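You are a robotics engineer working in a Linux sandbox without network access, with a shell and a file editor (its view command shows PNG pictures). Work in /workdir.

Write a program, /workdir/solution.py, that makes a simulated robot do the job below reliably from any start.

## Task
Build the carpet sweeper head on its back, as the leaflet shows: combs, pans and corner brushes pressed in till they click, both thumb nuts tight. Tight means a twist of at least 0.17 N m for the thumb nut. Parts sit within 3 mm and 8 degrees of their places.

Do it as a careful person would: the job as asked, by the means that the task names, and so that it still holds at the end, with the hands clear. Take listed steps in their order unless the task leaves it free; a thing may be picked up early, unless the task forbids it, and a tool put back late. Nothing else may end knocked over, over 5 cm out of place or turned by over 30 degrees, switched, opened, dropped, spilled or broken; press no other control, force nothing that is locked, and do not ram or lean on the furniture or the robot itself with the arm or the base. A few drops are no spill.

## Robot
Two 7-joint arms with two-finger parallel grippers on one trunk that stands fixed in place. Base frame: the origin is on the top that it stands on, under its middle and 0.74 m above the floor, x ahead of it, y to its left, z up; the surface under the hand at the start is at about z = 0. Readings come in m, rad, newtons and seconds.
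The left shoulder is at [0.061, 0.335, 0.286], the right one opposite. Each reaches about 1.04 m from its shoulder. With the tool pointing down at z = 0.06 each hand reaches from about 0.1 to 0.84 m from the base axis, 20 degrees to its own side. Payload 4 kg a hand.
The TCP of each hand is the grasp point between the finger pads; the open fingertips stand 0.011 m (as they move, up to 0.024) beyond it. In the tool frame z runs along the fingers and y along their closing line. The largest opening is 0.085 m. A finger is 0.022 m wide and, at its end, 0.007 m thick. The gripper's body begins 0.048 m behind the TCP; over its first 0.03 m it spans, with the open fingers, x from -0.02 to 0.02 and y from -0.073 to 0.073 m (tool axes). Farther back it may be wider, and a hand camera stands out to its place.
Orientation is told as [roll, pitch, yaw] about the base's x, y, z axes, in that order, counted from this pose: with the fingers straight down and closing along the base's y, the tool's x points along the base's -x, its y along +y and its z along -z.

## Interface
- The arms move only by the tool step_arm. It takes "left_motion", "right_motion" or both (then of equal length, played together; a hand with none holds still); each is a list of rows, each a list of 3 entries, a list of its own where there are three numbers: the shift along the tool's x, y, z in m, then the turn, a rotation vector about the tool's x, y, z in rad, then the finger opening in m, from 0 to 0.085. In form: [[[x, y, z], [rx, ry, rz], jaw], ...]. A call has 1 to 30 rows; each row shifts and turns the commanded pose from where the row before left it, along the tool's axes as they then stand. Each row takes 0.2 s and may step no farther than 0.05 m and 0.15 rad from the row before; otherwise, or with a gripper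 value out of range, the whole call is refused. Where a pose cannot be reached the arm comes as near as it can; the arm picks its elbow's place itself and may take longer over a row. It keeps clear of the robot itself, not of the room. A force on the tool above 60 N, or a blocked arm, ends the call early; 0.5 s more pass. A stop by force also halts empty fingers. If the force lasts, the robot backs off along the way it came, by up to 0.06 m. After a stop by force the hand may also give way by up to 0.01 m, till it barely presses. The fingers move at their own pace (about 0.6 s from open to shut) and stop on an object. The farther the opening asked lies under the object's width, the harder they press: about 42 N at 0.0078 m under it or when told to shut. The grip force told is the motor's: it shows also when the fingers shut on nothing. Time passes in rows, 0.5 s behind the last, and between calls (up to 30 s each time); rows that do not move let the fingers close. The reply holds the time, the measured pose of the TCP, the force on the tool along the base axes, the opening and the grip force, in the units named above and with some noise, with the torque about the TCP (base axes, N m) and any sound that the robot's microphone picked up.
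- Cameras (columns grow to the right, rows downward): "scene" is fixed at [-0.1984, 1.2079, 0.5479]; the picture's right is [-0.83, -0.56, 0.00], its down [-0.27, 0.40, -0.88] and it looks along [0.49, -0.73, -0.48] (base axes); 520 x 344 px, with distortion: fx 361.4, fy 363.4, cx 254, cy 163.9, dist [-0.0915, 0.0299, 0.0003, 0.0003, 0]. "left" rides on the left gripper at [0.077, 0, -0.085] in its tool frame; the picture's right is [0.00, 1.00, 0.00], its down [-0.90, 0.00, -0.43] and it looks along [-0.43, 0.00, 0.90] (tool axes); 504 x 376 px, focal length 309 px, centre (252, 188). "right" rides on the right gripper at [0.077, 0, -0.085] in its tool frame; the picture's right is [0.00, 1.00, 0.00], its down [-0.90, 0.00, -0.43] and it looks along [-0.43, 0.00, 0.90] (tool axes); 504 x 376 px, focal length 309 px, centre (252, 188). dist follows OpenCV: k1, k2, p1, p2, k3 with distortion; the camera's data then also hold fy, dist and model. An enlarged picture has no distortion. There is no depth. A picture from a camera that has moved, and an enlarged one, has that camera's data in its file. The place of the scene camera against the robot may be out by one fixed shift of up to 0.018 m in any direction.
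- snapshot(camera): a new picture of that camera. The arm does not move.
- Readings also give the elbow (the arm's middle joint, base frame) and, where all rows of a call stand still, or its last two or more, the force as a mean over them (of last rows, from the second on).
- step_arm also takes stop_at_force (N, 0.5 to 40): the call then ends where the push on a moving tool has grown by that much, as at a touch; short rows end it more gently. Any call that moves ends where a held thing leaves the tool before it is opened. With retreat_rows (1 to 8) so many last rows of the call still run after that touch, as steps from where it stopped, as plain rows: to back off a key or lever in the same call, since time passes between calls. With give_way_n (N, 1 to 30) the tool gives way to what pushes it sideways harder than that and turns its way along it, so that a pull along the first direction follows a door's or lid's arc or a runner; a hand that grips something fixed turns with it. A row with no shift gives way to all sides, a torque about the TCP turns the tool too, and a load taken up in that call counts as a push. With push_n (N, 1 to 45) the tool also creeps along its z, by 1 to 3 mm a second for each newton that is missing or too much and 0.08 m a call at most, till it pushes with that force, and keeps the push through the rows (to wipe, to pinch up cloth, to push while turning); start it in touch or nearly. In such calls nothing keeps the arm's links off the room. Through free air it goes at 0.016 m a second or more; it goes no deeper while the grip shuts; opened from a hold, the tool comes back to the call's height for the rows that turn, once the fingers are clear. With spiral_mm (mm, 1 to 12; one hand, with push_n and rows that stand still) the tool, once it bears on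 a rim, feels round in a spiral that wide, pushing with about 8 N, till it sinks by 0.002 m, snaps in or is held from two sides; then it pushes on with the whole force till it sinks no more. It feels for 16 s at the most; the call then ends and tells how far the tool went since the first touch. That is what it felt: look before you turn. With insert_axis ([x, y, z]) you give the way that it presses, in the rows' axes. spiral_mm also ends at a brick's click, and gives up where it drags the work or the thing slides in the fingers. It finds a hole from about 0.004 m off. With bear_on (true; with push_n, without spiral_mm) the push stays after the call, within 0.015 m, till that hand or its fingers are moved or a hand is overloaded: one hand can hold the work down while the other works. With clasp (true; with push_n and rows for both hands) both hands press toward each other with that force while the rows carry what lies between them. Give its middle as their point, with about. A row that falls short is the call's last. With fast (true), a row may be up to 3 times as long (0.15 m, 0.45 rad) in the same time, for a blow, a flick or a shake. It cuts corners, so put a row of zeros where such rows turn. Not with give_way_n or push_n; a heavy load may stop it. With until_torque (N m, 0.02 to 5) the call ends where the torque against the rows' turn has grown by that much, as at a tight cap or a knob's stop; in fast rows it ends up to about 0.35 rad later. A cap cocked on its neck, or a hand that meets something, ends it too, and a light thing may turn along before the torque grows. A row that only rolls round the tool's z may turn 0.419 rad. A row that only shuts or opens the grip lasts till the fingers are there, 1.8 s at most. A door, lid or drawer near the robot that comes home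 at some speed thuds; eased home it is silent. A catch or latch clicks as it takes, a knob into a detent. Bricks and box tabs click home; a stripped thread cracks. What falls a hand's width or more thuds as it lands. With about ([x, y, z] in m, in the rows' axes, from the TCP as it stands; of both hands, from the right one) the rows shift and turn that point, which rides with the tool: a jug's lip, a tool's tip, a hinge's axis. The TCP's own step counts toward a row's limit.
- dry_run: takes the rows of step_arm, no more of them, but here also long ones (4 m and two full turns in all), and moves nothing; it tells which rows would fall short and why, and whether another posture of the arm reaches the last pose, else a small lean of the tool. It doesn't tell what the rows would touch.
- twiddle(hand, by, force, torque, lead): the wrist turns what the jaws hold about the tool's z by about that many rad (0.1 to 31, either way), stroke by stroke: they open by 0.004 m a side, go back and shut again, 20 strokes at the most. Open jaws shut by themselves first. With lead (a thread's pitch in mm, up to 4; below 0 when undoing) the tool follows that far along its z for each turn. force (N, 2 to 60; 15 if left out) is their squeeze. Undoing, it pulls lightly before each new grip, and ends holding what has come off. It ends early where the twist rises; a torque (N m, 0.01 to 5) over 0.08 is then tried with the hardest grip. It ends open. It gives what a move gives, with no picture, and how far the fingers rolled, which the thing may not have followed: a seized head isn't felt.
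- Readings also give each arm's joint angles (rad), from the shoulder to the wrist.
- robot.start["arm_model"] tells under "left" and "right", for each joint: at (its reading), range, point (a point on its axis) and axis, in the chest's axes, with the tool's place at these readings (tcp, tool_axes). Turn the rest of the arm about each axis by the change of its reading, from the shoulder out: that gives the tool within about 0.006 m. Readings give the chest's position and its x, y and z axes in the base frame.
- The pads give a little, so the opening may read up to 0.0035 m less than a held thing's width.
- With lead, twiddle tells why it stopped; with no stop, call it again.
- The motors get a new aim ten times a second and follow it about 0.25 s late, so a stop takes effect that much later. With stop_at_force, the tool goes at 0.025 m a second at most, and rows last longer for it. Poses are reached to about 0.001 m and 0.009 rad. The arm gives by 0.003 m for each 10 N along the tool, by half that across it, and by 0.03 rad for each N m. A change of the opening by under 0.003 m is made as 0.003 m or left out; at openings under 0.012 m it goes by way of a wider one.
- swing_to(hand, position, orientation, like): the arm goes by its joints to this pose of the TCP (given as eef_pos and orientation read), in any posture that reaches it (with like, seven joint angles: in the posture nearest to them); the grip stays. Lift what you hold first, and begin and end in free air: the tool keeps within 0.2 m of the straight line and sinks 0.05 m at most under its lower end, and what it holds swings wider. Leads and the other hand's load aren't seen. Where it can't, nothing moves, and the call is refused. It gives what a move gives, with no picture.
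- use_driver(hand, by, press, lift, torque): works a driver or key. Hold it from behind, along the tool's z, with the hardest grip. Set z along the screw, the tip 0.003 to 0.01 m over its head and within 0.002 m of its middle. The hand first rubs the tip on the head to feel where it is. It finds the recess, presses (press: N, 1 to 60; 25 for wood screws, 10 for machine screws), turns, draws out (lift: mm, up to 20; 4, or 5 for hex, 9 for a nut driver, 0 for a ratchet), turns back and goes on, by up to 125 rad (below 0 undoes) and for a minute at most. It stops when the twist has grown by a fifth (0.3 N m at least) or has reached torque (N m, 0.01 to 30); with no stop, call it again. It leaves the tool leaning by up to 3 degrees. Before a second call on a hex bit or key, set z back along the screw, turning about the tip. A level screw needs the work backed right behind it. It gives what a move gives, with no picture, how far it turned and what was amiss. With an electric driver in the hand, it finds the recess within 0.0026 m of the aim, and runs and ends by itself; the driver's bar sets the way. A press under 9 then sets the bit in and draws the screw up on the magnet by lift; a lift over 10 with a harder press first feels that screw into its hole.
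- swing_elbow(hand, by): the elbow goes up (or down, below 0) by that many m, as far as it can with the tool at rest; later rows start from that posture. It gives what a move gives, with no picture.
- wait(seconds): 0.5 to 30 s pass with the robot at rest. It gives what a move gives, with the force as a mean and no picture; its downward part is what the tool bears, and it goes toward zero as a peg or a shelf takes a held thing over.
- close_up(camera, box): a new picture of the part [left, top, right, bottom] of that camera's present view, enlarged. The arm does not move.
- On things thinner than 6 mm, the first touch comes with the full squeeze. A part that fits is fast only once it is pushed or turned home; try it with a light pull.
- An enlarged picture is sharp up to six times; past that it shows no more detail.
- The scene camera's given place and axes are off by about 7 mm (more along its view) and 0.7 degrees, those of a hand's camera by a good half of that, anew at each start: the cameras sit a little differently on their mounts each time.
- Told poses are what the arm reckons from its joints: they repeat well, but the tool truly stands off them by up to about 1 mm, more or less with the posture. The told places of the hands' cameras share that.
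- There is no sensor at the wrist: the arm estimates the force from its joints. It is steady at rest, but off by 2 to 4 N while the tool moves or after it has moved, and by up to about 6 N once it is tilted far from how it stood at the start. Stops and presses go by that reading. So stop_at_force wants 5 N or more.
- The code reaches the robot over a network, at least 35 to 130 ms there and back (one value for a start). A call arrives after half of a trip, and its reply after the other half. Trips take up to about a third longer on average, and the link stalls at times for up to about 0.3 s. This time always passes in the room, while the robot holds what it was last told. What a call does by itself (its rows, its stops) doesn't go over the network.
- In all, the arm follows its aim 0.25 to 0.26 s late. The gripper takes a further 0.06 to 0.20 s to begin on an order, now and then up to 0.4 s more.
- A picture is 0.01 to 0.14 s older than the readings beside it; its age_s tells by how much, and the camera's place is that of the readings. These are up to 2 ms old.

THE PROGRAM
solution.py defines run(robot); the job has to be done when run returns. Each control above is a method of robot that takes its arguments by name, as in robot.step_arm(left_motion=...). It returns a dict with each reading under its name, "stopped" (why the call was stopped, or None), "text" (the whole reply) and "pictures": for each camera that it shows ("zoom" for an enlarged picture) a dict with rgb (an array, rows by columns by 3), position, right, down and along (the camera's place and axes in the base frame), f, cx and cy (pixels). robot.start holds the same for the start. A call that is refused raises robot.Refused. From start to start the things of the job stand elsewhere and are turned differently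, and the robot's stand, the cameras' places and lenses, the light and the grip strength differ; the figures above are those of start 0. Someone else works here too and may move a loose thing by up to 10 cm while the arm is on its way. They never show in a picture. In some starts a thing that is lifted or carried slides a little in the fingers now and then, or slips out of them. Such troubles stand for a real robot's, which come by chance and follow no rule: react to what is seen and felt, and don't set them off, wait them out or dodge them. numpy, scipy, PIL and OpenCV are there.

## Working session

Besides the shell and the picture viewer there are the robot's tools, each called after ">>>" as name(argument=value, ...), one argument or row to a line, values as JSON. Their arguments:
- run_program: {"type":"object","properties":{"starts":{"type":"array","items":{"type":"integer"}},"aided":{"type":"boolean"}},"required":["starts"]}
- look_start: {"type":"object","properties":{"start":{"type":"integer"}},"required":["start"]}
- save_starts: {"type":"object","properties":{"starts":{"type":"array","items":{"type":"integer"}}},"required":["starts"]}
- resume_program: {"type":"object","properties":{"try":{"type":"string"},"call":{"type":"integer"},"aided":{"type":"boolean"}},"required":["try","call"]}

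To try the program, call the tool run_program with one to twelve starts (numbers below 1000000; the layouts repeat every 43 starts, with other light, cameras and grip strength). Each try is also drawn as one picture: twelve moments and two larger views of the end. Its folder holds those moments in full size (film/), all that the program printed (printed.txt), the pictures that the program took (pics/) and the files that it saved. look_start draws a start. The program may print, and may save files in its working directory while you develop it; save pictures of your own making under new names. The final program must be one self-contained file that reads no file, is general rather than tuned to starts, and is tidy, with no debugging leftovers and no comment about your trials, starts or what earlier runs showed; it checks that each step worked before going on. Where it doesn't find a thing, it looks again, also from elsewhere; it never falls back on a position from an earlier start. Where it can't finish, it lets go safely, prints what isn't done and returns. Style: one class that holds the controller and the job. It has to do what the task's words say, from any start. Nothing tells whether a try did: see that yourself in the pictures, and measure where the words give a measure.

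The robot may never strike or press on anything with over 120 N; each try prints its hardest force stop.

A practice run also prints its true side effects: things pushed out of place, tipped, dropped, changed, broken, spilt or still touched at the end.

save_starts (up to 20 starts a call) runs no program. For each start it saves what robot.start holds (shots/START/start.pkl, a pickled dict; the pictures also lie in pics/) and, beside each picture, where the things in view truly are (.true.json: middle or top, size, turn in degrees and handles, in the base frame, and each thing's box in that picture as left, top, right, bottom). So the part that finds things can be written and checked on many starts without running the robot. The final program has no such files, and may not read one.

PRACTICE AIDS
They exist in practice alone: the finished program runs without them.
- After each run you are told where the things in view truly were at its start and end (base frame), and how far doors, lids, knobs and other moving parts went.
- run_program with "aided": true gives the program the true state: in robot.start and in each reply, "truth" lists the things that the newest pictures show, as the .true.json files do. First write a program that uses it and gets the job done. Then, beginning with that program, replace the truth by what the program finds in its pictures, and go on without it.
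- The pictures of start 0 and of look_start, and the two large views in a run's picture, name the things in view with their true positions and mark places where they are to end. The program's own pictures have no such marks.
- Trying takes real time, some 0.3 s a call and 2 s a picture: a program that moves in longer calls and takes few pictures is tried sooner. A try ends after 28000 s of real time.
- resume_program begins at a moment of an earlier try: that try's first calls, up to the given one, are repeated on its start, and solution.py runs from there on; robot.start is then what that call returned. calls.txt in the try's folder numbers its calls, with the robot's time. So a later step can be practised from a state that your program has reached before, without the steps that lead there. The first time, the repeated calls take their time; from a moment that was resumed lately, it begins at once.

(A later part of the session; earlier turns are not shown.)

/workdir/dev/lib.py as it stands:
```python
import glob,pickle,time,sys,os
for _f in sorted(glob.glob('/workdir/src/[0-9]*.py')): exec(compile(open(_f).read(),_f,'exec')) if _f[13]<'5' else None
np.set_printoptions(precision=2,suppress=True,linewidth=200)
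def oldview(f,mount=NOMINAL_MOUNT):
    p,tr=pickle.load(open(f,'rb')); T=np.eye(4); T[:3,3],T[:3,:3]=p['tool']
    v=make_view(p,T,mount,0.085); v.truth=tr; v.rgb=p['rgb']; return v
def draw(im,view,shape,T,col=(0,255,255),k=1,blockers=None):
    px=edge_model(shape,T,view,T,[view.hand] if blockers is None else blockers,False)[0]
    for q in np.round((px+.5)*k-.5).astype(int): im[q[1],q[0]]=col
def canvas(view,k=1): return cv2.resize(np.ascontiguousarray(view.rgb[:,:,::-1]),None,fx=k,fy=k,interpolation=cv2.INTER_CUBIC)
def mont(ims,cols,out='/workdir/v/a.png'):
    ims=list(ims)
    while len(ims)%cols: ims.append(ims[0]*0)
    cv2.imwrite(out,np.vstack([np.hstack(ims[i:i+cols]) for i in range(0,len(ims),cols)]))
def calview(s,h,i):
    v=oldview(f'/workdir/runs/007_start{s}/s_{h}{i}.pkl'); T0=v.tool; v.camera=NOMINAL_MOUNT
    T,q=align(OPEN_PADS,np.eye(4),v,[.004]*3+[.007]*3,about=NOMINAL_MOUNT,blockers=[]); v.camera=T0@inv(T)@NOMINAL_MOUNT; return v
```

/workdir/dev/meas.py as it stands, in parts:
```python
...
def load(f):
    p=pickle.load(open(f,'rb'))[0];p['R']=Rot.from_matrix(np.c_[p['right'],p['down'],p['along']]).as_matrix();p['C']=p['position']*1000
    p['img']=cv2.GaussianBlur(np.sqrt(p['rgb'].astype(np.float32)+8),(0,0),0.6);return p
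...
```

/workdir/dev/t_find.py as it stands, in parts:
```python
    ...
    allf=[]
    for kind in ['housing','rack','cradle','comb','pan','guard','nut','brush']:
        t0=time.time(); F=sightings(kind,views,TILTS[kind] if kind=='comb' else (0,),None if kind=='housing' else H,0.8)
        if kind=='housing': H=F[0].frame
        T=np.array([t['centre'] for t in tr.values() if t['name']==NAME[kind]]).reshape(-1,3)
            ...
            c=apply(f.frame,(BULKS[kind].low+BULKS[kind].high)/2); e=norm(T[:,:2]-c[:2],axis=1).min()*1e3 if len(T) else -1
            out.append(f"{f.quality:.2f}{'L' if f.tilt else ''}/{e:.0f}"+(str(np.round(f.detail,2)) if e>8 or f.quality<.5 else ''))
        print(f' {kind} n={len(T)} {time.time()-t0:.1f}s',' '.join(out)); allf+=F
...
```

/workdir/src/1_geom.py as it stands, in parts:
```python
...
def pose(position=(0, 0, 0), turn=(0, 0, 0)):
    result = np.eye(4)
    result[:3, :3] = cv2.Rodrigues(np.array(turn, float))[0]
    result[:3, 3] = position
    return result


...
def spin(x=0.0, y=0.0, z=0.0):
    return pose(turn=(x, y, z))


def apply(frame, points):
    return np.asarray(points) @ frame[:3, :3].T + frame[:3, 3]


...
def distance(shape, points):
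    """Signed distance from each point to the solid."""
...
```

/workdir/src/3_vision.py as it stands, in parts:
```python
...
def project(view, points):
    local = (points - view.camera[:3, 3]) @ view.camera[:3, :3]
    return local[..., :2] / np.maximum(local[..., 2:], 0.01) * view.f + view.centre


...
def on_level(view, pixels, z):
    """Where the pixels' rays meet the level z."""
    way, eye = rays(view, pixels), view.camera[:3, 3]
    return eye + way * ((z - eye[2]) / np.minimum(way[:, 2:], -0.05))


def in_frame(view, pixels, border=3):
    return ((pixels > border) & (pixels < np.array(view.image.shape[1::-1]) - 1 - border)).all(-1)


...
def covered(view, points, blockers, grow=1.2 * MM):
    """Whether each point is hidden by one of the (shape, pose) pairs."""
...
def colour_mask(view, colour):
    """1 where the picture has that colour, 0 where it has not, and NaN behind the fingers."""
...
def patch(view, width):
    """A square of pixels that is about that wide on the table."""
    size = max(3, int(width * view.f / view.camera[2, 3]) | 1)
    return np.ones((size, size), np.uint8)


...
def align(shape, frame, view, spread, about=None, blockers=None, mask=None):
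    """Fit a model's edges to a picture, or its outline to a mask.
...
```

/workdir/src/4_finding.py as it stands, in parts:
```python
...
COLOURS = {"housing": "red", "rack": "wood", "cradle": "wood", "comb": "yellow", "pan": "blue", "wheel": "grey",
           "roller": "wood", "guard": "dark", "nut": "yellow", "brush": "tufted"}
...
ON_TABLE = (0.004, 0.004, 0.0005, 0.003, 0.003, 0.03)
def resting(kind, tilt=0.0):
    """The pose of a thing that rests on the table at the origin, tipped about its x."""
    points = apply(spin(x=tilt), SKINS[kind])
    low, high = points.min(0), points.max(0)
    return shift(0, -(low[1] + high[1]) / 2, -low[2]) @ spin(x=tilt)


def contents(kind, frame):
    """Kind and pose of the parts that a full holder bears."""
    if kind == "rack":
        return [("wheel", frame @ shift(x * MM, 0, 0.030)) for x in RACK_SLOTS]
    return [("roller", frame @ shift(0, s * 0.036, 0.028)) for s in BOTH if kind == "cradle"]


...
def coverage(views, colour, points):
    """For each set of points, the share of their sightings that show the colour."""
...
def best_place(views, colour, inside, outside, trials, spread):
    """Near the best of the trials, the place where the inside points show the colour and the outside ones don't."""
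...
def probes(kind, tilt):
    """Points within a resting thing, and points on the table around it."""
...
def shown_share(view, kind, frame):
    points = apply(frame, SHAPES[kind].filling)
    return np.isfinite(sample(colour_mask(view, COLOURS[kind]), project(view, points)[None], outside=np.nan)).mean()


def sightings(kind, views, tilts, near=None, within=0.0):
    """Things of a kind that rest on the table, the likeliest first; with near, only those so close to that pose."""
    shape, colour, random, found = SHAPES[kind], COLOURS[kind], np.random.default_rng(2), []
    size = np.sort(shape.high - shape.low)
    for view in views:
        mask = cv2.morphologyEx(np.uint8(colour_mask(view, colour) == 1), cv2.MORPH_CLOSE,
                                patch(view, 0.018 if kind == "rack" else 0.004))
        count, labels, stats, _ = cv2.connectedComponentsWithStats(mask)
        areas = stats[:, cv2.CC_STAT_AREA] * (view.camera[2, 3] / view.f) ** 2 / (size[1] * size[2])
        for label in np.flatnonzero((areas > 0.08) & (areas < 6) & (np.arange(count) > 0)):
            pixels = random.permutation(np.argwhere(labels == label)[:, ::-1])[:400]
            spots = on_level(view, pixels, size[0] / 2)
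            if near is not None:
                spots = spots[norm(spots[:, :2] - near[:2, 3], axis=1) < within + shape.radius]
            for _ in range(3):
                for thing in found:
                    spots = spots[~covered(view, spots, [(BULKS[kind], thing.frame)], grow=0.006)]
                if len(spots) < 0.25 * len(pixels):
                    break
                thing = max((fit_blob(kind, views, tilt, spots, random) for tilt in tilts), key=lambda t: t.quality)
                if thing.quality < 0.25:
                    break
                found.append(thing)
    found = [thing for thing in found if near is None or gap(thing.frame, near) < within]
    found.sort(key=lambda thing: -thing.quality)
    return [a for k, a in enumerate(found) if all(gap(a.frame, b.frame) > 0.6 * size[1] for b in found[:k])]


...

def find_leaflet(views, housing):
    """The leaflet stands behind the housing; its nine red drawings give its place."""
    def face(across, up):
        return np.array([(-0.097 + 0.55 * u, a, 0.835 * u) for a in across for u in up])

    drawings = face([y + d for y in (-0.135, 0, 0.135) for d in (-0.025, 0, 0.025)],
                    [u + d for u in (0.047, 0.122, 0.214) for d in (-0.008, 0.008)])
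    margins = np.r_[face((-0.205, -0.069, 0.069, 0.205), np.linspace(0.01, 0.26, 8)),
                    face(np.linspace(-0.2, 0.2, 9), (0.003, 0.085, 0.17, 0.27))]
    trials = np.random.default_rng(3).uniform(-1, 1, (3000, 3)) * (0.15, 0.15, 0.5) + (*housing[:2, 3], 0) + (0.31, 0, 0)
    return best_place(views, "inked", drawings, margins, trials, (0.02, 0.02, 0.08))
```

View /workdir/v/f7.png

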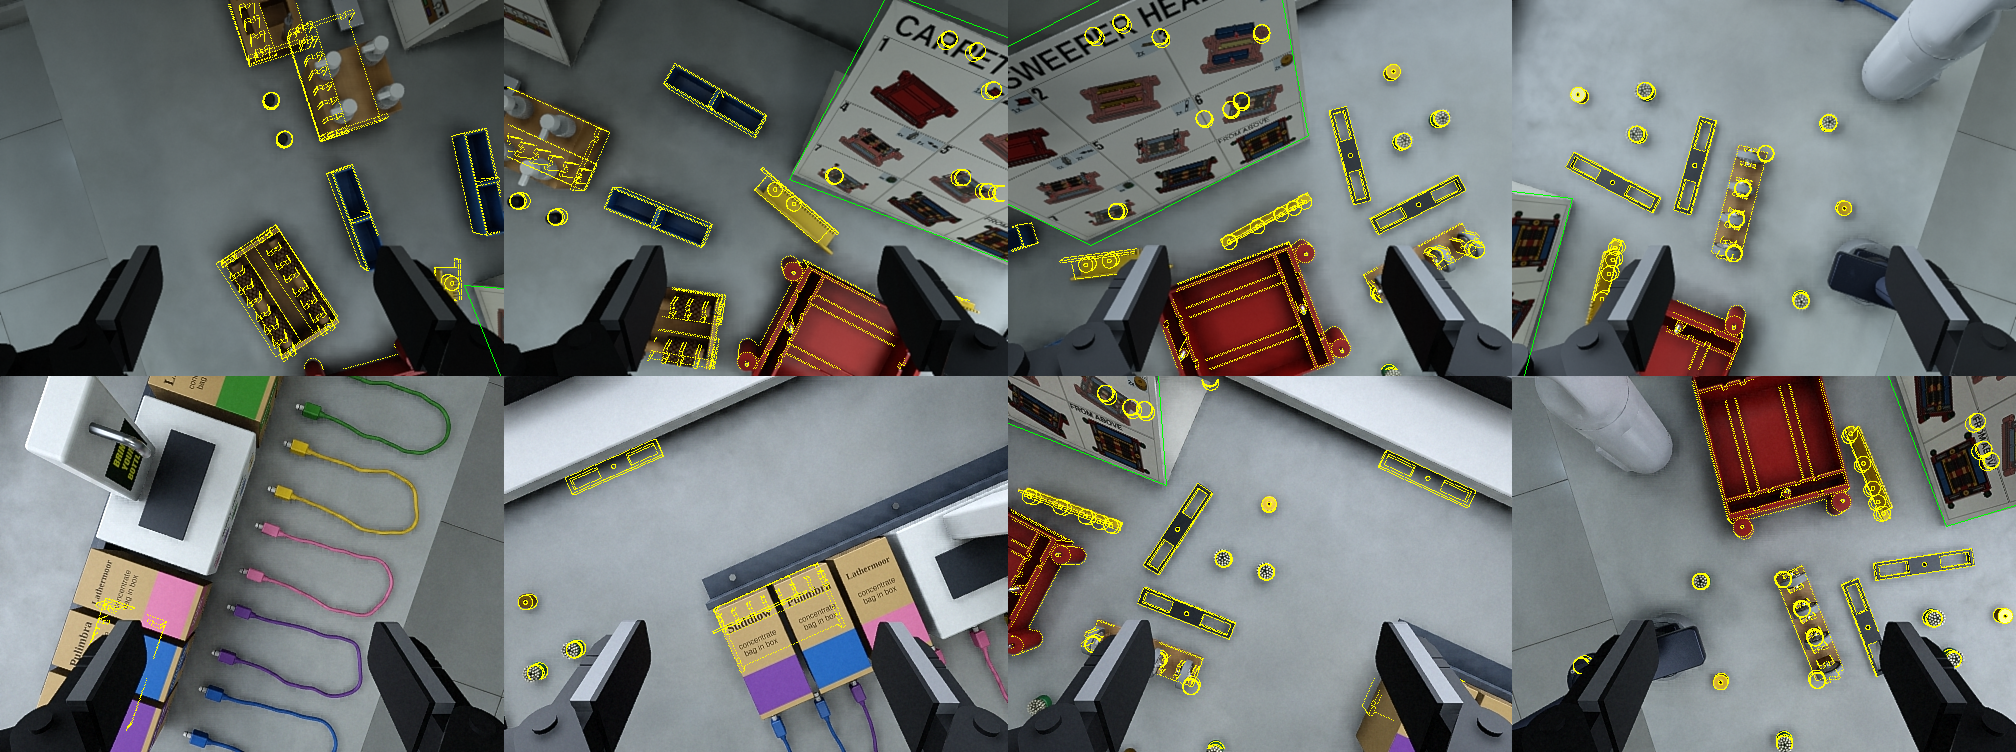

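```bash
cd /workdir; python3 - <<'E'
s=open('/workdir/src/4_finding.py').read()
a=s.index('def sightings'); b=s.index('def find_leaflet')
s=s[:a]+'''def sightings(kind, views, tilts, others, near=None, within=0.0):
    """Things of a kind that rest on the table beside the others, the likeliest first.

    With near, only those within that distance of this pose.
    """
    shape, colour, random, found = SHAPES[kind], COLOURS[kind], np.random.default_rng(2), []
    size = np.sort(shape.high - shape.low)
    for view in views:
        mask = cv2.morphologyEx(np.uint8(colour_mask(view, colour) == 1), cv2.MORPH_CLOSE,
                                patch(view, 0.018 if kind == "rack" else 0.004))
        count, labels, stats, _ = cv2.connectedComponentsWithStats(mask)
        areas = stats[:, cv2.CC_STAT_AREA] * (view.camera[2, 3] / view.f) ** 2 / (size[1] * size[2])
        for label in np.flatnonzero((areas > 0.08) & (areas < 12) & (np.arange(count) > 0)):
            pixels = random.permutation(np.argwhere(labels == label)[:, ::-1])[:500]
            spots = on_level(view, pixels, size[0] / 2)
            spots = spots[~covered(view, spots, bulks(others), grow=0.002)]
            if near is not None:
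                spots = spots[norm(spots[:, :2] - near[:2, 3], axis=1) < within + shape.radius]
            for _ in range(3):
                spots = spots[~covered(view, spots, bulks(found), grow=0.006)]
                if areas[label] * len(spots) < (0.2 if areas[label] > 0.5 else 0.06) * len(pixels):
                    break
                thing = max((fit for tilt in tilts for fit in fit_blob(kind, views, tilt, spots, random)),
                            key=lambda fit: fit.quality, default=None)
                if thing is None or thing.quality < 0.3:
                    break
                found.append(thing)
    found = [thing for thing in found if near is None or gap(thing.frame, near) < within]
    found.sort(key=lambda thing: -thing.quality)
    return [a for k, a in enumerate(found) if all(gap(a.frame, b.frame) > 0.6 * size[1] for b in found[:k])]


def bulks(things):
    return [(BULKS[thing.kind], thing.frame) for thing in things]


def fit_blob(kind, views, tilt, spots, random):
    """Lay a resting thing over the spots of a coloured blob; a tipped one both ways round."""
    shape, colour = SHAPES[kind], COLOURS[kind]
    shares = [in_frame(view, project(view, spots)).mean() for view in views]
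    views = [views[k] for k in np.argsort(shares)[::-1][:3] if shares[k] > 0]
    trials = np.c_[spots[random.integers(len(spots), size=700), :2], random.uniform(-PI, PI, 700)]
    place, score = best_place(views, colour, *probes(kind, tilt), trials, (0.15 * shape.radius,) * 2 + (0.12,))
    for turn in [0, PI] if 0 < tilt < PI else [0]:
        if score > 0.4:
            frame = place @ spin(z=turn) @ resting(kind, tilt)
            view = max(views, key=lambda view: shown_share(view, kind, frame))
            frame, quality = measure(kind, frame, view, 2.5)
            yield Record(kind=kind, frame=frame, quality=quality * likeness(kind, frame, views))


def measure(kind, frame, view, doubt=1.0, blockers=()):
    """Fit a resting thing, first to its colour's outline and then to its edges; gives pose and share of edges."""
    shape = SHAPES[kind]
    blockers = [view.hand, *blockers] + [(SHAPES[part], at) for part, at in contents(kind, frame)]
    spread = np.multiply(ON_TABLE, (doubt, doubt, 1, 1, 1, doubt))
    frame, outline = align(shape, frame, view, spread, blockers=blockers, mask=colour_mask(view, COLOURS[kind]))
    frame, edges = align(shape, frame, view, np.multiply(ON_TABLE, 0.5), blockers=blockers)
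    return frame, (outline + edges) / 2


def likeness(kind, frame, views):
    """How well the colours within a thing's outline bear it out, from 0 to 1."""
    filling = apply(frame, SHAPES[kind].filling)[None]
    share = coverage(views, COLOURS[kind], filling)[0]
    if kind == "brush":
        share *= min(1, 0.4 + 6 * max(coverage([view], "green", filling)[0] for view in views))
    return share


'''+s[b:]
open('/workdir/src/4_finding.py','w').write(s)
s=open('/workdir/dev/t_find.py').read()
s=s.replace("['housing','rack','cradle','comb','pan','guard','nut','brush']","['housing','cradle','pan','comb','rack','guard','nut','brush']")
s=s.replace("(0,),None if kind=='housing' else H,0.8)","(0,),known,None if kind=='housing' else H,dict(rack=.45,cradle=.5).get(kind,.75))")
s=s.replace("allf=[]","allf=[]; known=[Record(kind='trunk',frame=np.eye(4))]")
s=s.replace("if kind=='housing': H=F[0].frame","if kind=='housing': H=F[0].frame; known.append(Record(kind='leaflet',frame=find_leaflet(views,H)[0]))\n        known+=F[:dict(housing=1,rack=1,cradle=1,brush=4).get(kind,2)]")
s=s.replace("'L' if f.tilt else ''","'L' if f.frame[2,2]<.5 else ''").replace("+(str(np.round(f.detail,2)) if e>8 or f.quality<.5 else '')","")
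open('/workdir/dev/t_find.py','w').write(s)
E
export OMP_NUM_THREADS=1 OPENBLAS_NUM_THREADS=1; python3 dev/t_find.py 24 7 14 & python3 dev/t_find.py 3 26 37 > /tmp/o; wait; cat /tmp/o
```

```text
start 24 masks 0.46
 housing n=1 4.4s 0.84/2
 cradle n=1 1.6s 0.94/1
 pan n=2 1.3s 0.74/3 0.58/5 0.33/55
 comb n=2 1.2s 0.88/2 0.84/2
 rack n=1 2.5s 0.62/0
 guard n=2 2.0s 0.93/2 0.84/1 0.33/408
 nut n=2 0.5s 0.89/2 0.79/1 0.34/336
 brush n=3 1.5s 0.66/3 0.62/2 0.55/160
 leaflet [0.36 0.02] -0.03 0.86 0.1
start 7 masks 0.36
 housing n=1 3.4s 0.90/3
 cradle n=1 0.9s 0.95/2
 pan n=2 1.1s 0.85/2 0.68/2
 comb n=2 1.0s 0.94/3 0.92L/0
 rack n=1 2.9s 0.66/611 0.63/2 0.35/599
 guard n=2 2.5s 0.94/2 0.91/1
 nut n=2 0.4s 0.95/2 0.85/1 0.53/615 0.42/512 0.37/578
 brush n=1 2.2s 0.67/304 0.67/441 0.66/399 0.50/2
 leaflet [ 0.33 -0.02] 0.05 0.9 0.1
start 14 masks 0.39
 housing n=1 3.5s 0.87/1
 cradle n=1 1.7s 0.90/3
 pan n=2 1.3s 0.72/2 0.61/1 0.32/32
 comb n=2 0.5s 0.93/1 0.92/0
 rack n=1 3.0s 0.60/593 0.57/1 0.41/580
 guard n=2 2.2s 0.93/2 0.93/1 0.31/389
 nut n=2 0.4s 0.84/1 0.77/2
 brush n=1 2.5s 0.70/322 0.70/110 0.66/2 0.66/262
 leaflet [ 0.29 -0.03] 0.08 0.86 0.1
start 3 masks 0.46
 housing n=1 2.3s 0.89/1
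 cradle n=1 0.5s 0.95/2
 pan n=2 0.8s 0.64/2 0.60/5
 comb n=2 1.5s 0.97L/3 0.93/2 0.36L/629
 rack n=1 1.5s 0.62/0
 guard n=2 1.8s 0.96/2 0.95/2
 nut n=2 0.6s 0.90/2 0.80/1 0.47/662 0.40/546
 brush n=1 2.0s 0.70/286 0.70/336 0.69/276 0.67/0
 leaflet [0.27 0.04] 0.01 0.86 0.1
start 26 masks 0.39
 housing n=1 4.3s 0.84/1
 cradle n=1 1.3s 0.98/1
 pan n=2 0.9s 0.77/1 0.62/1 0.41/40
 comb n=2 1.8s 0.94/1 0.76L/1
 rack n=1 3.0s 0.59/1 0.54/617 0.47/679 0.42/30
 guard n=2 2.3s 0.93/2 0.92/2
 nut n=2 0.6s 0.91/2 0.91/2 0.39/218 0.31/554
 brush n=1 2.1s 0.71/388 0.69/3 0.65/121 0.65/373
 leaflet [0.32 0.02] 0.03 0.87 0.1
start 37 masks 0.36
 housing n=1 4.4s 0.82/3
 cradle n=1 1.5s 0.93/1
 pan n=2 1.0s 0.81/3 0.80/2 0.56/25
 comb n=2 0.6s 0.92L/3 0.87/4
 rack n=1 3.7s 0.62/640 0.56/1 0.36/574
 guard n=2 2.9s 0.93/2 0.91/3
 nut n=2 0.5s 0.84/3 0.76/3
 brush n=3 3.0s 0.74/1 0.62/2 0.50/72 0.50/2
 leaflet [0.29 0.03] 0.04 0.86 0.1
```

View /workdir/v/f24.png

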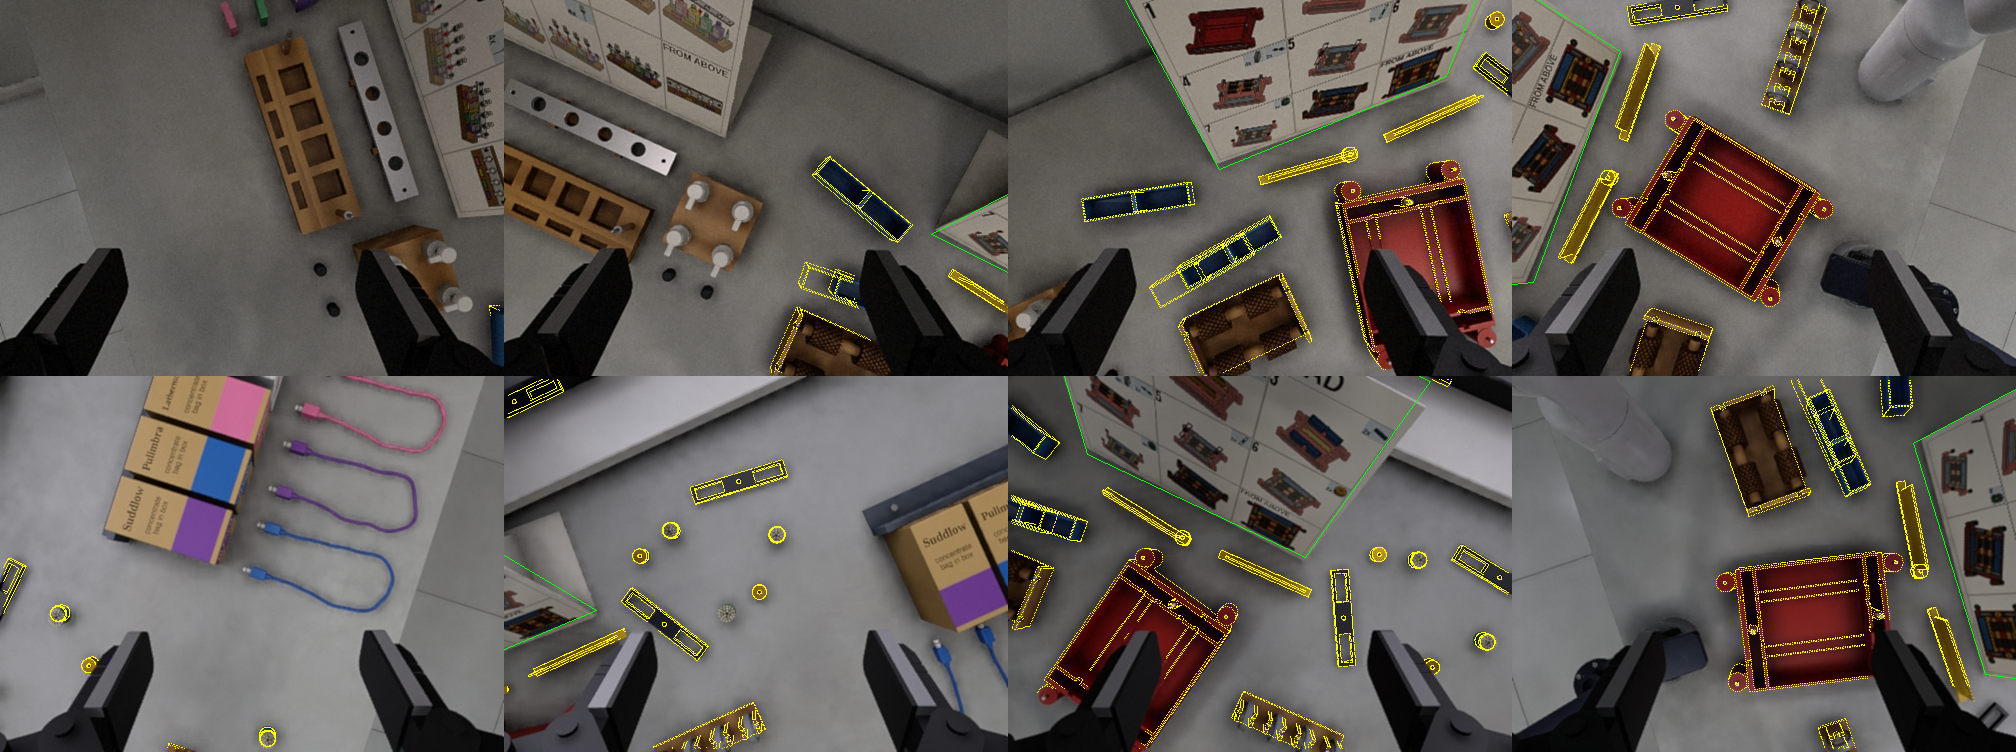

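```bash
cd /workdir; python3 - <<'E'
s=open('/workdir/src/4_finding.py').read()
s=s.replace("share *= min(1, 0.4 + 6 *","share *= min(1, 0.6 + 4 *")
s=s.replace('''    return [a for k, a in enumerate(found) if all(gap(a.frame, b.frame) > 0.6 * size[1] for b in found[:k])]
''','''    return [a for k, a in enumerate(found) if not any(overlap(a, b) for b in found[:k])]


def overlap(a, b):
    points = apply(inv(b.frame) @ a.frame, SHAPES[a.kind].filling)
    return np.mean(distance(BULKS[b.kind], points) < 0.004) > 0.15
''')
open('/workdir/src/4_finding.py','w').write(s)
import pickle
st=pickle.load(open('/workdir/shots/0/start.pkl','rb'))
print(st.keys()); 
for j in st['arm_model']['left']['joints'] if 'joints' in st['arm_model']['left'] else [st['arm_model']['left']]: print(j)
print(st['text'][:1500])
E
cat runs/007_start24/calls.txt | head -20; cat runs/006_start1/printed.txt | head -60
```

```text
dict_keys(['stopped', 'text', 'time', 'left_eef_pos', 'left_orientation', 'left_ft_force', 'left_torque', 'left_opening', 'left_grip_force', 'left_joint angles', 'left_elbow', 'right_eef_pos', 'right_orientation', 'right_ft_force', 'right_torque', 'right_opening', 'right_grip_force', 'right_joint angles', 'right_elbow', 'chest position', 'chest axes', 'pictures', 'arm_model'])
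{'at': [0.122, 0.41818, 0.81821, 1.46154, -0.30631, 1.39277, -2.43561], 'range': [[-3.05433, 3.05433], [-2.19911, 2.19911], [-3.05433, 3.05433], [0.03491, 2.53073], [-3.05433, 3.05433], [-2.04204, 2.04204], [-3.05433, 3.05433]], 'point': [[0.06, 0.33, -0.1283], [0.0607, 0.3353, 0.0], [0.1462, 0.3313, 0.1923], [0.2347, 0.316, 0.3827], [0.3944, 0.4444, 0.3441], [0.4738, 0.512, 0.3254], [0.4741, 0.5119, 0.1579]], 'axis': [[0.0, 0.0, -1.0], [0.1218, 0.9926, 0.0], [0.403, -0.0494, 0.9139], [-0.5789, 0.7597, 0.2964], [0.7486, 0.6392, -0.1762], [-0.6494, 0.7605, -0.0004], [0.001, 0.0002, -1.0]], 'slides': [False, False, False, False, False, False, False], 'tcp': [0.4742, 0.5119, 0.0159], 'tool_axes': [[-1.0, -0.0007, -0.001], [-0.0007, 1.0, 0.0002], [0.001, 0.0002, -1.0]]}
time: 0.0
left_eef_pos: [0.4737, 0.5122, 0.3016]
left_orientation: [0.0, -0.002, 0.002]
left_ft_force: [0.0, 0.0, 0.0]
left_torque: [0.0, 0.0, 0.0]
left_opening: 0.0852
left_grip_force: 0.1
left_joint angles: [0.122, 0.419, 0.819, 1.461, -0.305, 1.393, -2.435]
left_elbow: [0.235, 0.3162, 0.668]
right_eef_pos: [0.3696, 0.0703, 0.3578]
right_orientation: [0.0, 0.0, 0.002]
right_ft_force: [0.0, 0.0, 0.0]
right_torque: [0.0, 0.0, 0.0]
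right_opening: 0.0852
right_grip_force: 0.1
right_joint angles: [0.92, 0.473, 0.017, 1.077, -0.009, 1.593, 2.238]
right_elbow: [0.181, -0.181, 0.6598]
chest position: [-0.0001, 0.0002, 0.2859]
chest axes: [[1.0, 0.0004, 0.0], [-0.0004, 1.0, 0.0], [0.0, 0.0, 1.0]]
1 1.0 s step_arm
2 2.2 s step_arm
3 9.9 s swing_to
4 17.8 s swing_to
5 18.5 s step_arm
6 18.6 s snapshot
7 21.3 s step_arm
8 21.4 s snapshot
9 23.4 s step_arm
10 23.5 s snapshot
11 25.6 s step_arm
12 25.7 s snapshot
13 25.8 s close_up
14 25.9 s close_up
15 30.7 s step_arm
16 30.8 s snapshot
17 33.0 s step_arm
18 33.0 s snapshot
19 35.2 s step_arm
20 35.3 s snapshot
go left [0.25 0.28 0.61 0.   0.   2.32] err [0.0005 0.0003 0.0016] 0.0037 None [-0.255, -0.122, 0.031, 1.991, 0.003, 1.269, -2.313] 9.2
go right [ 0.35  0.71  0.51  0.    0.   -2.28] err [-0.0002 -0.0001  0.0008] 0.0035 None [0.756, 0.236, 0.068, 1.962, -0.023, 0.941, -2.248] 16.9
go left [ 0.3   0.48  0.45 -1.    0.52  1.09] err [0.0001 0.     0.001 ] 0.0054 None [-0.394, 0.257, 0.106, 2.215, -0.941, 1.518, -0.564] 19.9
go right [ 0.35  0.71  0.51  0.    0.   -0.71] err [ 0.      0.0003 -0.0005] 0.0052 None [0.532, 0.255, -0.208, 1.95, 0.065, 0.946, -0.775] 22.8
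0.085 23.5 [0.3299, -0.0996, 0.1995] [0.003, -0.004, 3.14] [-0.4, 0.7, 0.4] 0.0852 0.1 None
0.05 24.8 [0.3299, -0.0996, 0.1994] [0.003, -0.004, 3.14] [-0.3, 0.8, 0.2] 0.0501 0.0 None
0.025 26.1 [0.3299, -0.0996, 0.1994] [0.003, -0.004, 3.14] [-0.4, 0.7, 0.2] 0.0252 0.1 None
0.0 27.3 [0.3299, -0.0996, 0.1994] [0.003, -0.004, 3.14] [-0.2, 0.8, 0.3] 0.0 35.0 None
dict_keys(['stopped', 'text', 'time', 'left_eef_pos', 'left_orientation', 'left_ft_force', 'left_mean force', 'left_torque', 'left_opening', 'left_grip_force', 'left_joint angles', 'left_elbow', 'right_eef_pos', 'right_orientation', 'right_ft_force', 'right_mean force', 'right_torque', 'right_opening', 'right_grip_force', 'right_joint angles', 'right_elbow', "right joints allow a turn about the tool's z of", 'chest position', 'chest axes', 'truth', 'pictures'])
dict_keys(['stopped', 'text', 'taken', 'truth', 'pictures'])
go left [0.36 0.84 0.61 0.   0.   1.76] err [ 0.0025 -0.0007 -0.0006] 0.0048 None [-0.424, 0.15, 0.489, 1.735, -0.073, 1.276, -1.667] 31.0
go right [ 0.41  0.51  0.46  0.    0.   -0.51] err [ 0.0008 -0.0007 -0.0006] 0.0034 None [0.391, 0.44, -0.154, 1.861, 0.089, 0.845, -0.592] 32.3
go right [ 0.41  0.51  0.34  0.    0.   -0.51] err [-0.0008  0.0009  0.0004] 0.0056 None [0.44, 0.668, -0.101, 1.972, 0.138, 0.504, -0.641] 33.5
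above 33.5 [0.4192, -0.1291, 0.0324] [0.002, 0.005, 3.14] [0.6, 0.4, 1.9] 0.0 35.7 None
rest 34.6 [0.419, -0.1292, 0.0329] [0.002, 0.005, 3.14] [1.4, -0.3, 1.6] 0.0 35.6 None
table 37.6 [0.4189, -0.1292, 0.024] [0.002, 0.003, 3.14] [0.3, -0.7, 3.3] 0.0 35.1 stopped in row 12 (right hand): the force on the tool changed by as much as was asked; the commanded pose now lies on the row's line, as far along as the tool got
6, 1.977, 0.14, 0.482, -0.642]
right_elbow: [0.303, -0.2209, 0.6112]
right joints allow a turn about the tool's z of: [3.665, -4.712]
chest position: [0.0001, 0.0001, 0.286]
chest axes: [[1.0, 0.0, 0.0], [0.0, 1.0, 0.0], [0.0, 0.0, 1.0]]
stopped in row 12 (right hand): the force on the tool changed by as much as was asked; the commanded pose now lies on the row's line, as far along as the tool got
  +1 38.7 [0.4191, -0.129, 0.024] [0.002, 0.005, 3.14] [0.1, -0.8, 5.3] 0.0 35.0 None
  +1 39.8 [0.4191, -0.129, 0.024] [0.002, 0.003, 3.14] [-0.4, -1.1, 7.5] 0.0 35.2 None
  +1 41.0 [0.4191, -0.129, 0.0239] [0.002, 0.003, 3.14] [-0.7, -1.5, 9.8] 0.0 34.8 None
  +1 42.1 [0.4191, -0.129, 0.0239] [0.002, 0.003, 3.14] [-1.3, -1.7, 12.1] 0.0 34.8 None
  -10 43.3 [0.4188, -0.1291, 0.03] [0.002, 0.005, 3.14] [-1.5, -1.3, -2.1] 0.0 34.8 None
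go right [ 0.41  0.51  0.46  0.    0.   -0.51] err [ 0.0014 -0.0005  0.0006] 0.0085 None [0.386, 0.442, -0.154, 1.855, 0.079, 0.85, -0.569] 44.5
go right [ 0.53  1.17  0.46  0.    0.   -1.17] err [ 0.0003  0.0008 -0.0005] 0.0034 None [1.077, 0.672, -0.145, 1.431, 0.099, 1.047, -1.244] 46.8
go right [ 0.53  1.17  0.35  0.    0.   -1.17] err [ 0.001  -0.0007  0.0003] 0.0046 None [1.093, 0.836, -0.115, 1.534, 0.12, 0.782, -1.26] 47.9
above 47.9 [0.269, 0.1563, 0.0363] [0.002, -0.002, 3.138] [0.2, 0.6, -0.7] 0.0 35.8 None
rest 49.1 [0.2693, 0.1558, 0.0364] [0.002, -0.002, 3.138] [-0.4, 1.4, 0.7] 0.0 35.6 None
floor 52.0 [0.2686, 0.1557, 0.0277] [0.002, -0.002, 3.138] [-0.7, 0.1, 1.1] 0.0 35.2 stopped in row 12 (right hand): the force on the tool changed by as much as was asked; the commanded pose now lies on the row's line, as far along as the tool got

  +1 53.1 [0.2687, 0.156, 0.0276] [0.002, -0.002, 3.138] [-0.8, -0.1, 2.9] 0.0 37.2 None
  +1 54.3 [0.2687, 0.156, 0.0276] [0.002, -0.002, 3.138] [-1.1, -0.9, 4.8] 0.0 37.2 None
  +1 55.4 [0.2687, 0.156, 0.0276] [0.002, -0.002, 3.138] [-1.4, -1.6, 6.7] 0.0 36.8 None
  +1 56.5 [0.2687, 0.156, 0.0276] [0.002, -0.002, 3.138] [-1.6, -2.2, 8.6] 0.0 37.1 None
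  -10 57.7 [0.2689, 0.1562, 0.0338] [0.002, -0.002, 3.138] [-0.7, 0.8, 0.3] 0.0 34.3 None
go right [ 0.53  1.17  0.46  0.    0.   -1.17] err [-0.0008 -0.0004 -0.001 ] 0.0032 None [1.089, 0.668, -0.129, 1.436, 0.091, 1.044, -1.239] 59.6
go right [ 0.57  1.01  0.46  0.    0.   -1.01] err [-0.0001  0.0012  0.0018] 0.0076 None [0.953, 0.759, -0.115, 1.246, 0.093, 1.134, -1.077] 61.5
go right [ 0.57  1.01  0.39  0.    0.   -1.01] err [ 0.0004 -0.001   0.0001] 0.002 None [0.951, 0.853, -0.106, 1.325, 0.096, 0.97, -1.077] 62.6
above 62.6 [0.3649, 0.156, 0.0761] [0.0, -0.002, 3.142] [0.7, 1.9, 0.9] 0.0 35.0 None
rest 63.7 [0.3647, 0.156, 0.0762] [0.0, -0.002, 3.142] [0.9, 2.0, 0.8] 0.0 34.9 None
wall 66.6 [0.3646, 0.1563, 0.0679] [0.0, -0.002, 3.142] [-0.1, -0.4, 1.9] 0.0 37.2 stopped in row 12 (right hand): the force on the tool changed by as much as was asked; the commanded pose now lies on the row's line, as far along as the tool got

  +1 67.7 [0.3646, 0.1563, 0.0679] [0.0, -0.002, 3.142] [-0.4, -0.9, 3.7] 0.0 36.9 None
  +1 68.9 [0.3646, 0.1563, 0.0679] [0.0, -0.002, 3.142] [-0.8, -1.4, 5.5] 0.0 36.9 None
  +1 70.0 [0.3646, 0.1563, 0.0679] [0.0, -0.002, 3.142] [-1.1, -2.1, 7.2] 0.0 36.6 None
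  +1 71.2 [0.3646, 0.1563, 0.0679] [0.0, -0.002, 3.142] [-1.5, -2.6, 8.8] 0.0 37.2 None
  -10 72.4 [0.3645, 0.1563, 0.0739] [0.0, -0.002, 3.142] [-0.2, 1.0, -1.2] 0.0 35.0 None
go right [ 0.57  1.01  0.46  0.    0.   -1.01] err [ 0.0001 -0.0001 -0.0007] 0.002 None [0.951, 0.764, -0.11, 1.243, 0.082, 1.14, -1.066] 74.1
{'stopped': None, 'text': 'right hand would fall short: row 2 (row 2: joint 4 at its end (1 is at the shoulder); short by 0.296 m and 0.0 rad; no clear posture reaches the last pose from here)', 'right hand would fall short': 'row 2 (row 2: joint 4 at its end (1 is at the shoulder); short by 0.296 m and 0.0 rad; no clear posture reaches the last pose from here)', 'truth': [{'name': 'sweeper housing', 'centre': [0.268, 0.157, 0.03], 'size': [0.3, 0.202, 0.06], 'yaw': 90.0, 'tilt': 0, 'foot_top_z': [0.0, 0.061]}, {'name': 'brush roller', 'centre': [0.157, 0.439, 0.028], 'size': [0.179, 0.042, 0.042], 'yaw': -86.0, 'tilt': 11, 'foot_top_z': [0.003, 0.052]}, {'name': 'wheel guard', 'centre': [0.56, -0.195, 0.004], 'size': [0.029, 0.166, 0.008], 'yaw': 1.0, 'tilt': 0, 'foot_top_z': [0.0, 0.008]}, {'name': 'brush roller', 'centre': [0.229, 0.443, 0.028], 'size': [0.179, 0.042, 0.042], 'yaw': -86.0, 'tilt': 11, 'foot_top_z': [0.003, 0.052]}, {'name': 'wheel guard', 'centre': [0.332, -0.173, 0.004], 'size': [0.029, 0.166, 0.008], 'yaw': 6.0, 'tilt': 0, 'foot_top_z': [0.0, 0.008]}, {'name': 'sweeper wheel', 'centre': [0.249, -0.031, 0.03], 'size': [0.027, 0.046, 0.046], 'yaw': -93.0, 'tilt': 11, 'foot_top_z': [0.003, 0.057]}, {'name': 'sweeper wheel', 'centre': [0.246, -0.083, 0.03], 'size': [0.027, 0.046, 0.046], 'yaw': -93.0, 'tilt': 11, 'foot_top_z': [0.003, 0.057]}, {'name': 'sweeper wheel', 'centre': [0.244, -0.135, 0.03], 'size': [0.027, 0.046, 0.046], 'yaw':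 -93.0, 'tilt': 11, 'foot_top_z': [0.003, 0.057]}, {'name': 'sweeper wheel', 'centre': [0.24, -0.187, 0.03], 'size': [0.027, 0.046, 0.046], 'yaw': -93.0, 'tilt': 11, 'foot_top_z': [0.003, 0.057]}, {'name': 'brush comb', 'centre': [0.439, 0.291, 0.019], 'size': [0.17, 0.014, 0.038], 'yaw': -76.0, 'tilt': 0, 'foot_top_z': [0.0, 0.038]}, {'name': 'dust pan', 'centre': [0.34, 0.427, 0.02], 'size': [0.171, 0.037, 0.04], 'yaw': -99.0, 'tilt': 0, 'foot_top_z': [0.0, 0.04]}, {'name': 'thumb nut', 'centre': [0.473, -0.397, 0.005], 'size': [0.025, 0.025, 0.01], 'yaw': -67.0, 'tilt': 0, 'foot_top_z': [0.0, 0.011]}, {'name': 'brush comb', 'centre': [0.439, 0.037, 0.005], 'size': [0.17, 0.014, 0.038], 'yaw': -113.0, 'tilt': 99, 'foot_top_z': [-0.005, 0.015]}, {'name': 'dust pan', 'centre': [0.522, 0.492, 0.02], 'size': [0.171, 0.037, 0.04], 'yaw': -157.0, 'tilt': 0, 'foot_top_z': [0.0, 0.04]}, {'name': 'thumb nut', 'centre': [0.462, -0.276, 0.005], 'size': [0.025, 0.025, 0.01], 'yaw': -84.0, 'tilt': 0, 'foot_top_z': [0.0, 0.011]}, {'name': 'corner brush', 'centre': [0.244, -0.282, 0.01], 'size': [0.028, 0.028, 0.019], 'yaw': 88.0, 'tilt': 0, 'foot_top_z': [0.0, 0.019]}], 'pictures': {}}
{'stopped': None, 'text': 'every row is in reach', 'every row is in reach': '', 'truth': [{'name': 'sweeper housing', 'centre': [0.268, 0.157, 0.03], 'size': [0.3, 0.202, 0.06], 'yaw': 90.0, 'tilt': 0, 'foot_top_z': [0.0, 0.061]}, {'name': 'brush roller', 'centre': [0.157, 0.439, 0.028], 'size': [0.179, 0.042, 0.042], 'yaw': -86.0, 'tilt': 11, 'foot_top_z': [0.003, 0.052]}, {'name': 'wheel guard', 'centre': [0.56, -0.195, 0.004], 'size': [0.029, 0.166, 0.008], 'yaw': 1.0, 'tilt': 0, 'foot_top_z': [0.0, 0.008]}, {'name': 'brush roller', 'centre': [0.229, 0.443, 0.028], 'size': [0.179, 0.042, 0.042], 'yaw':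 -86.0, 'tilt': 11, 'foot_top_z': [0.003, 0.052]}, {'name': 'wheel guard', 'centre': [0.332, -0.173, 0.004], 'size': [0.029, 0.166, 0.008], 'yaw': 6.0, 'tilt': 0, 'foot_top_z': [0.0, 0.008]}, {'name': 'sweeper wheel', 'centre': [0.249, -0.031, 0.03], 'size': [0.027, 0.046, 0.046], 'yaw': -93.0, 'tilt': 11, 'foot_top_z': [0.003, 0.057]}, {'name': 'sweeper wheel', 'centre': [0.246, -0.083, 0.03], 'size': [0.027, 0.046, 0.046], 'yaw': -93.0, 'tilt': 11, 'foot_top_z': [0.003, 0.057]}, {'name': 'sweeper wheel', 'centre': [0.244, -0.135, 0.03], 'size': [0.027, 0.046, 0.046], 'yaw': -93.0, 'tilt': 11, 'foot_top_z': [0.003, 0.057]}, {'name': 'sweeper wheel', 'centre': [0.24, -0.187, 0.03], 'size': [0.027, 0.046, 0.046], 'yaw': -93.0, 'tilt': 11, 'foot_top_z': [0.003, 0.057]}, {'name': 'brush comb', 'centre': [0.439, 0.291, 0.019], 'size': [0.17, 0.014, 0.038], 'yaw': -76.0, 'tilt': 0, 'foot_top_z': [0.0, 0.038]}, {'name': 'dust pan', 'centre': [0.34, 0.427, 0.02], 'size': [0.171, 0.037, 0.04], 'yaw': -99.0, 'tilt': 0, 'foot_top_z': [0.0, 0.04]}, {'name': 'thumb nut', 'centre': [0.473, -0.397, 0.005], 'size': [0.025, 0.025, 0.01], 'yaw': -67.0, 'tilt': 0, 'foot_top_z': [0.0, 0.011]}, {'name': 'brush comb', 'centre': [0.439, 0.037, 0.005], 'size': [0.17, 0.014, 0.038], 'yaw': -113.0, 'tilt': 99, 'foot_top_z': [-0.005, 0.015]}, {'name': 'dust pan', 'centre': [0.522, 0.492, 0.02], 'size': [0.171, 0.037, 0.04], 'yaw': -157.0, 'tilt': 0, 'foot_top_z': [0.0, 0.04]}, {'name': 'thumb nut', 'centre': [0.462, -0.276, 0.005], 'size': [0.025, 0.025, 0.01], 'yaw': -84.0, 'tilt': 0, 'foot_top_z': [0.0, 0.011]}, {'name': 'corner brush', 'centre': [0.244, -0.282, 0.01], 'size': [0.028, 0.028, 0.019], 'yaw': 88.0, 'tilt': 0, 'foot_top_z': [0.0, 0.019]}], 'pictures': {}}
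{'stopped': None, 'text': 'every row is in reach', 'every row is in reach': '', 'truth': [{'name': 'sweeper housing', 'centre': [0.268, 0.157, 0.03], 'size': [0.3, 0.202, 0.06], 'yaw': 90.0, 'tilt': 0, 'foot_top_z': [0.0, 0.061]}, {'name': 'brush roller', 'centre': [0.157, 0.439, 0.028], 'size': [0.179, 0.042, 0.042], 'yaw': -86.0, 'tilt': 11, 'foot_top_z': [0.003, 0.052]}, {'name': 'wheel guard', 'centre': [0.56, -0.195, 0.004], 'size': [0.029, 0.166, 0.008], 'yaw': 1.0, 'tilt': 0, 'foot_top_z': [0.0, 0.008]}, {'name': 'brush roller', 'centre': [0.229, 0.443, 0.028], 'size': [0.179, 0.042, 0.042], 'yaw': -86.0, 'tilt': 11, 'foot_top_z': [0.003, 0.052]}, {'name': 'wheel guard', 'centre': [0.332, -0.173, 0.004], 'size': [0.029, 0.166, 0.008], 'yaw': 6.0, 'tilt': 0, 'foot_top_z': [0.0, 0.008]}, {'name': 'sweeper wheel', 'centre': [0.249, -0.031, 0.03], 'size': [0.027, 0.046, 0.046], 'yaw': -93.0, 'tilt': 11, 'foot_top_z': [0.003, 0.057]}, {'name': 'sweeper wheel', 'centre': [0.246, -0.083, 0.03], 'size': [0.027, 0.046, 0.046], 'yaw': -93.0, 'tilt': 11, 'foot_top_z': [0.003, 0.057]}, {'name': 'sweeper wheel', 'centre': [0.244, -0.135, 0.03], 'size': [0.027, 0.046, 0.046], 'yaw': -93.0, 'tilt': 11, 'foot_top_z': [0.003, 0.057]}, {'name': 'sweeper wheel', 'centre': [0.24, -0.187, 0.03], 'size': [0.027, 0.046, 0.046], 'yaw': -93.0, 'tilt': 11, 'foot_top_z': [0.003, 0.057]}, {'name': 'brush comb', 'centre': [0.439, 0.291, 0.019], 'size': [0.17, 0.014, 0.038], 'yaw': -76.0, 'tilt': 0, 'foot_top_z': [0.0, 0.038]}, {'name': 'dust pan', 'centre': [0.34, 0.427, 0.02], 'size': [0.171, 0.037, 0.04], 'yaw': -99.0, 'tilt': 0, 'foot_top_z': [0.0, 0.04]}, {'name': 'thumb nut', 'centre': [0.473, -0.397, 0.005], 'size': [0.025, 0.025, 0.01], 'yaw': -67.0, 'tilt': 0, 'foot_top_z': [0.0, 0.011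]}, {'name': 'brush comb', 'centre': [0.439, 0.037, 0.005], 'size': [0.17, 0.014, 0.038], 'yaw': -113.0, 'tilt': 99, 'foot_top_z': [-0.005, 0.015]}, {'name': 'dust pan', 'centre': [0.522, 0.492, 0.02], 'size': [0.171, 0.037, 0.04], 'yaw': -157.0, 'tilt': 0, 'foot_top_z': [0.0, 0.04]}, {'name': 'thumb nut', 'centre': [0.462, -0.276, 0.005], 'size': [0.025, 0.025, 0.01], 'yaw': -84.0, 'tilt': 0, 'foot_top_z': [0.0, 0.011]}, {'name': 'corner brush', 'centre': [0.244, -0.282, 0.01], 'size': [0.028, 0.028, 0.019], 'yaw': 88.0, 'tilt': 0, 'foot_top_z': [0.0, 0.019]}], 'pictures': {}}
```

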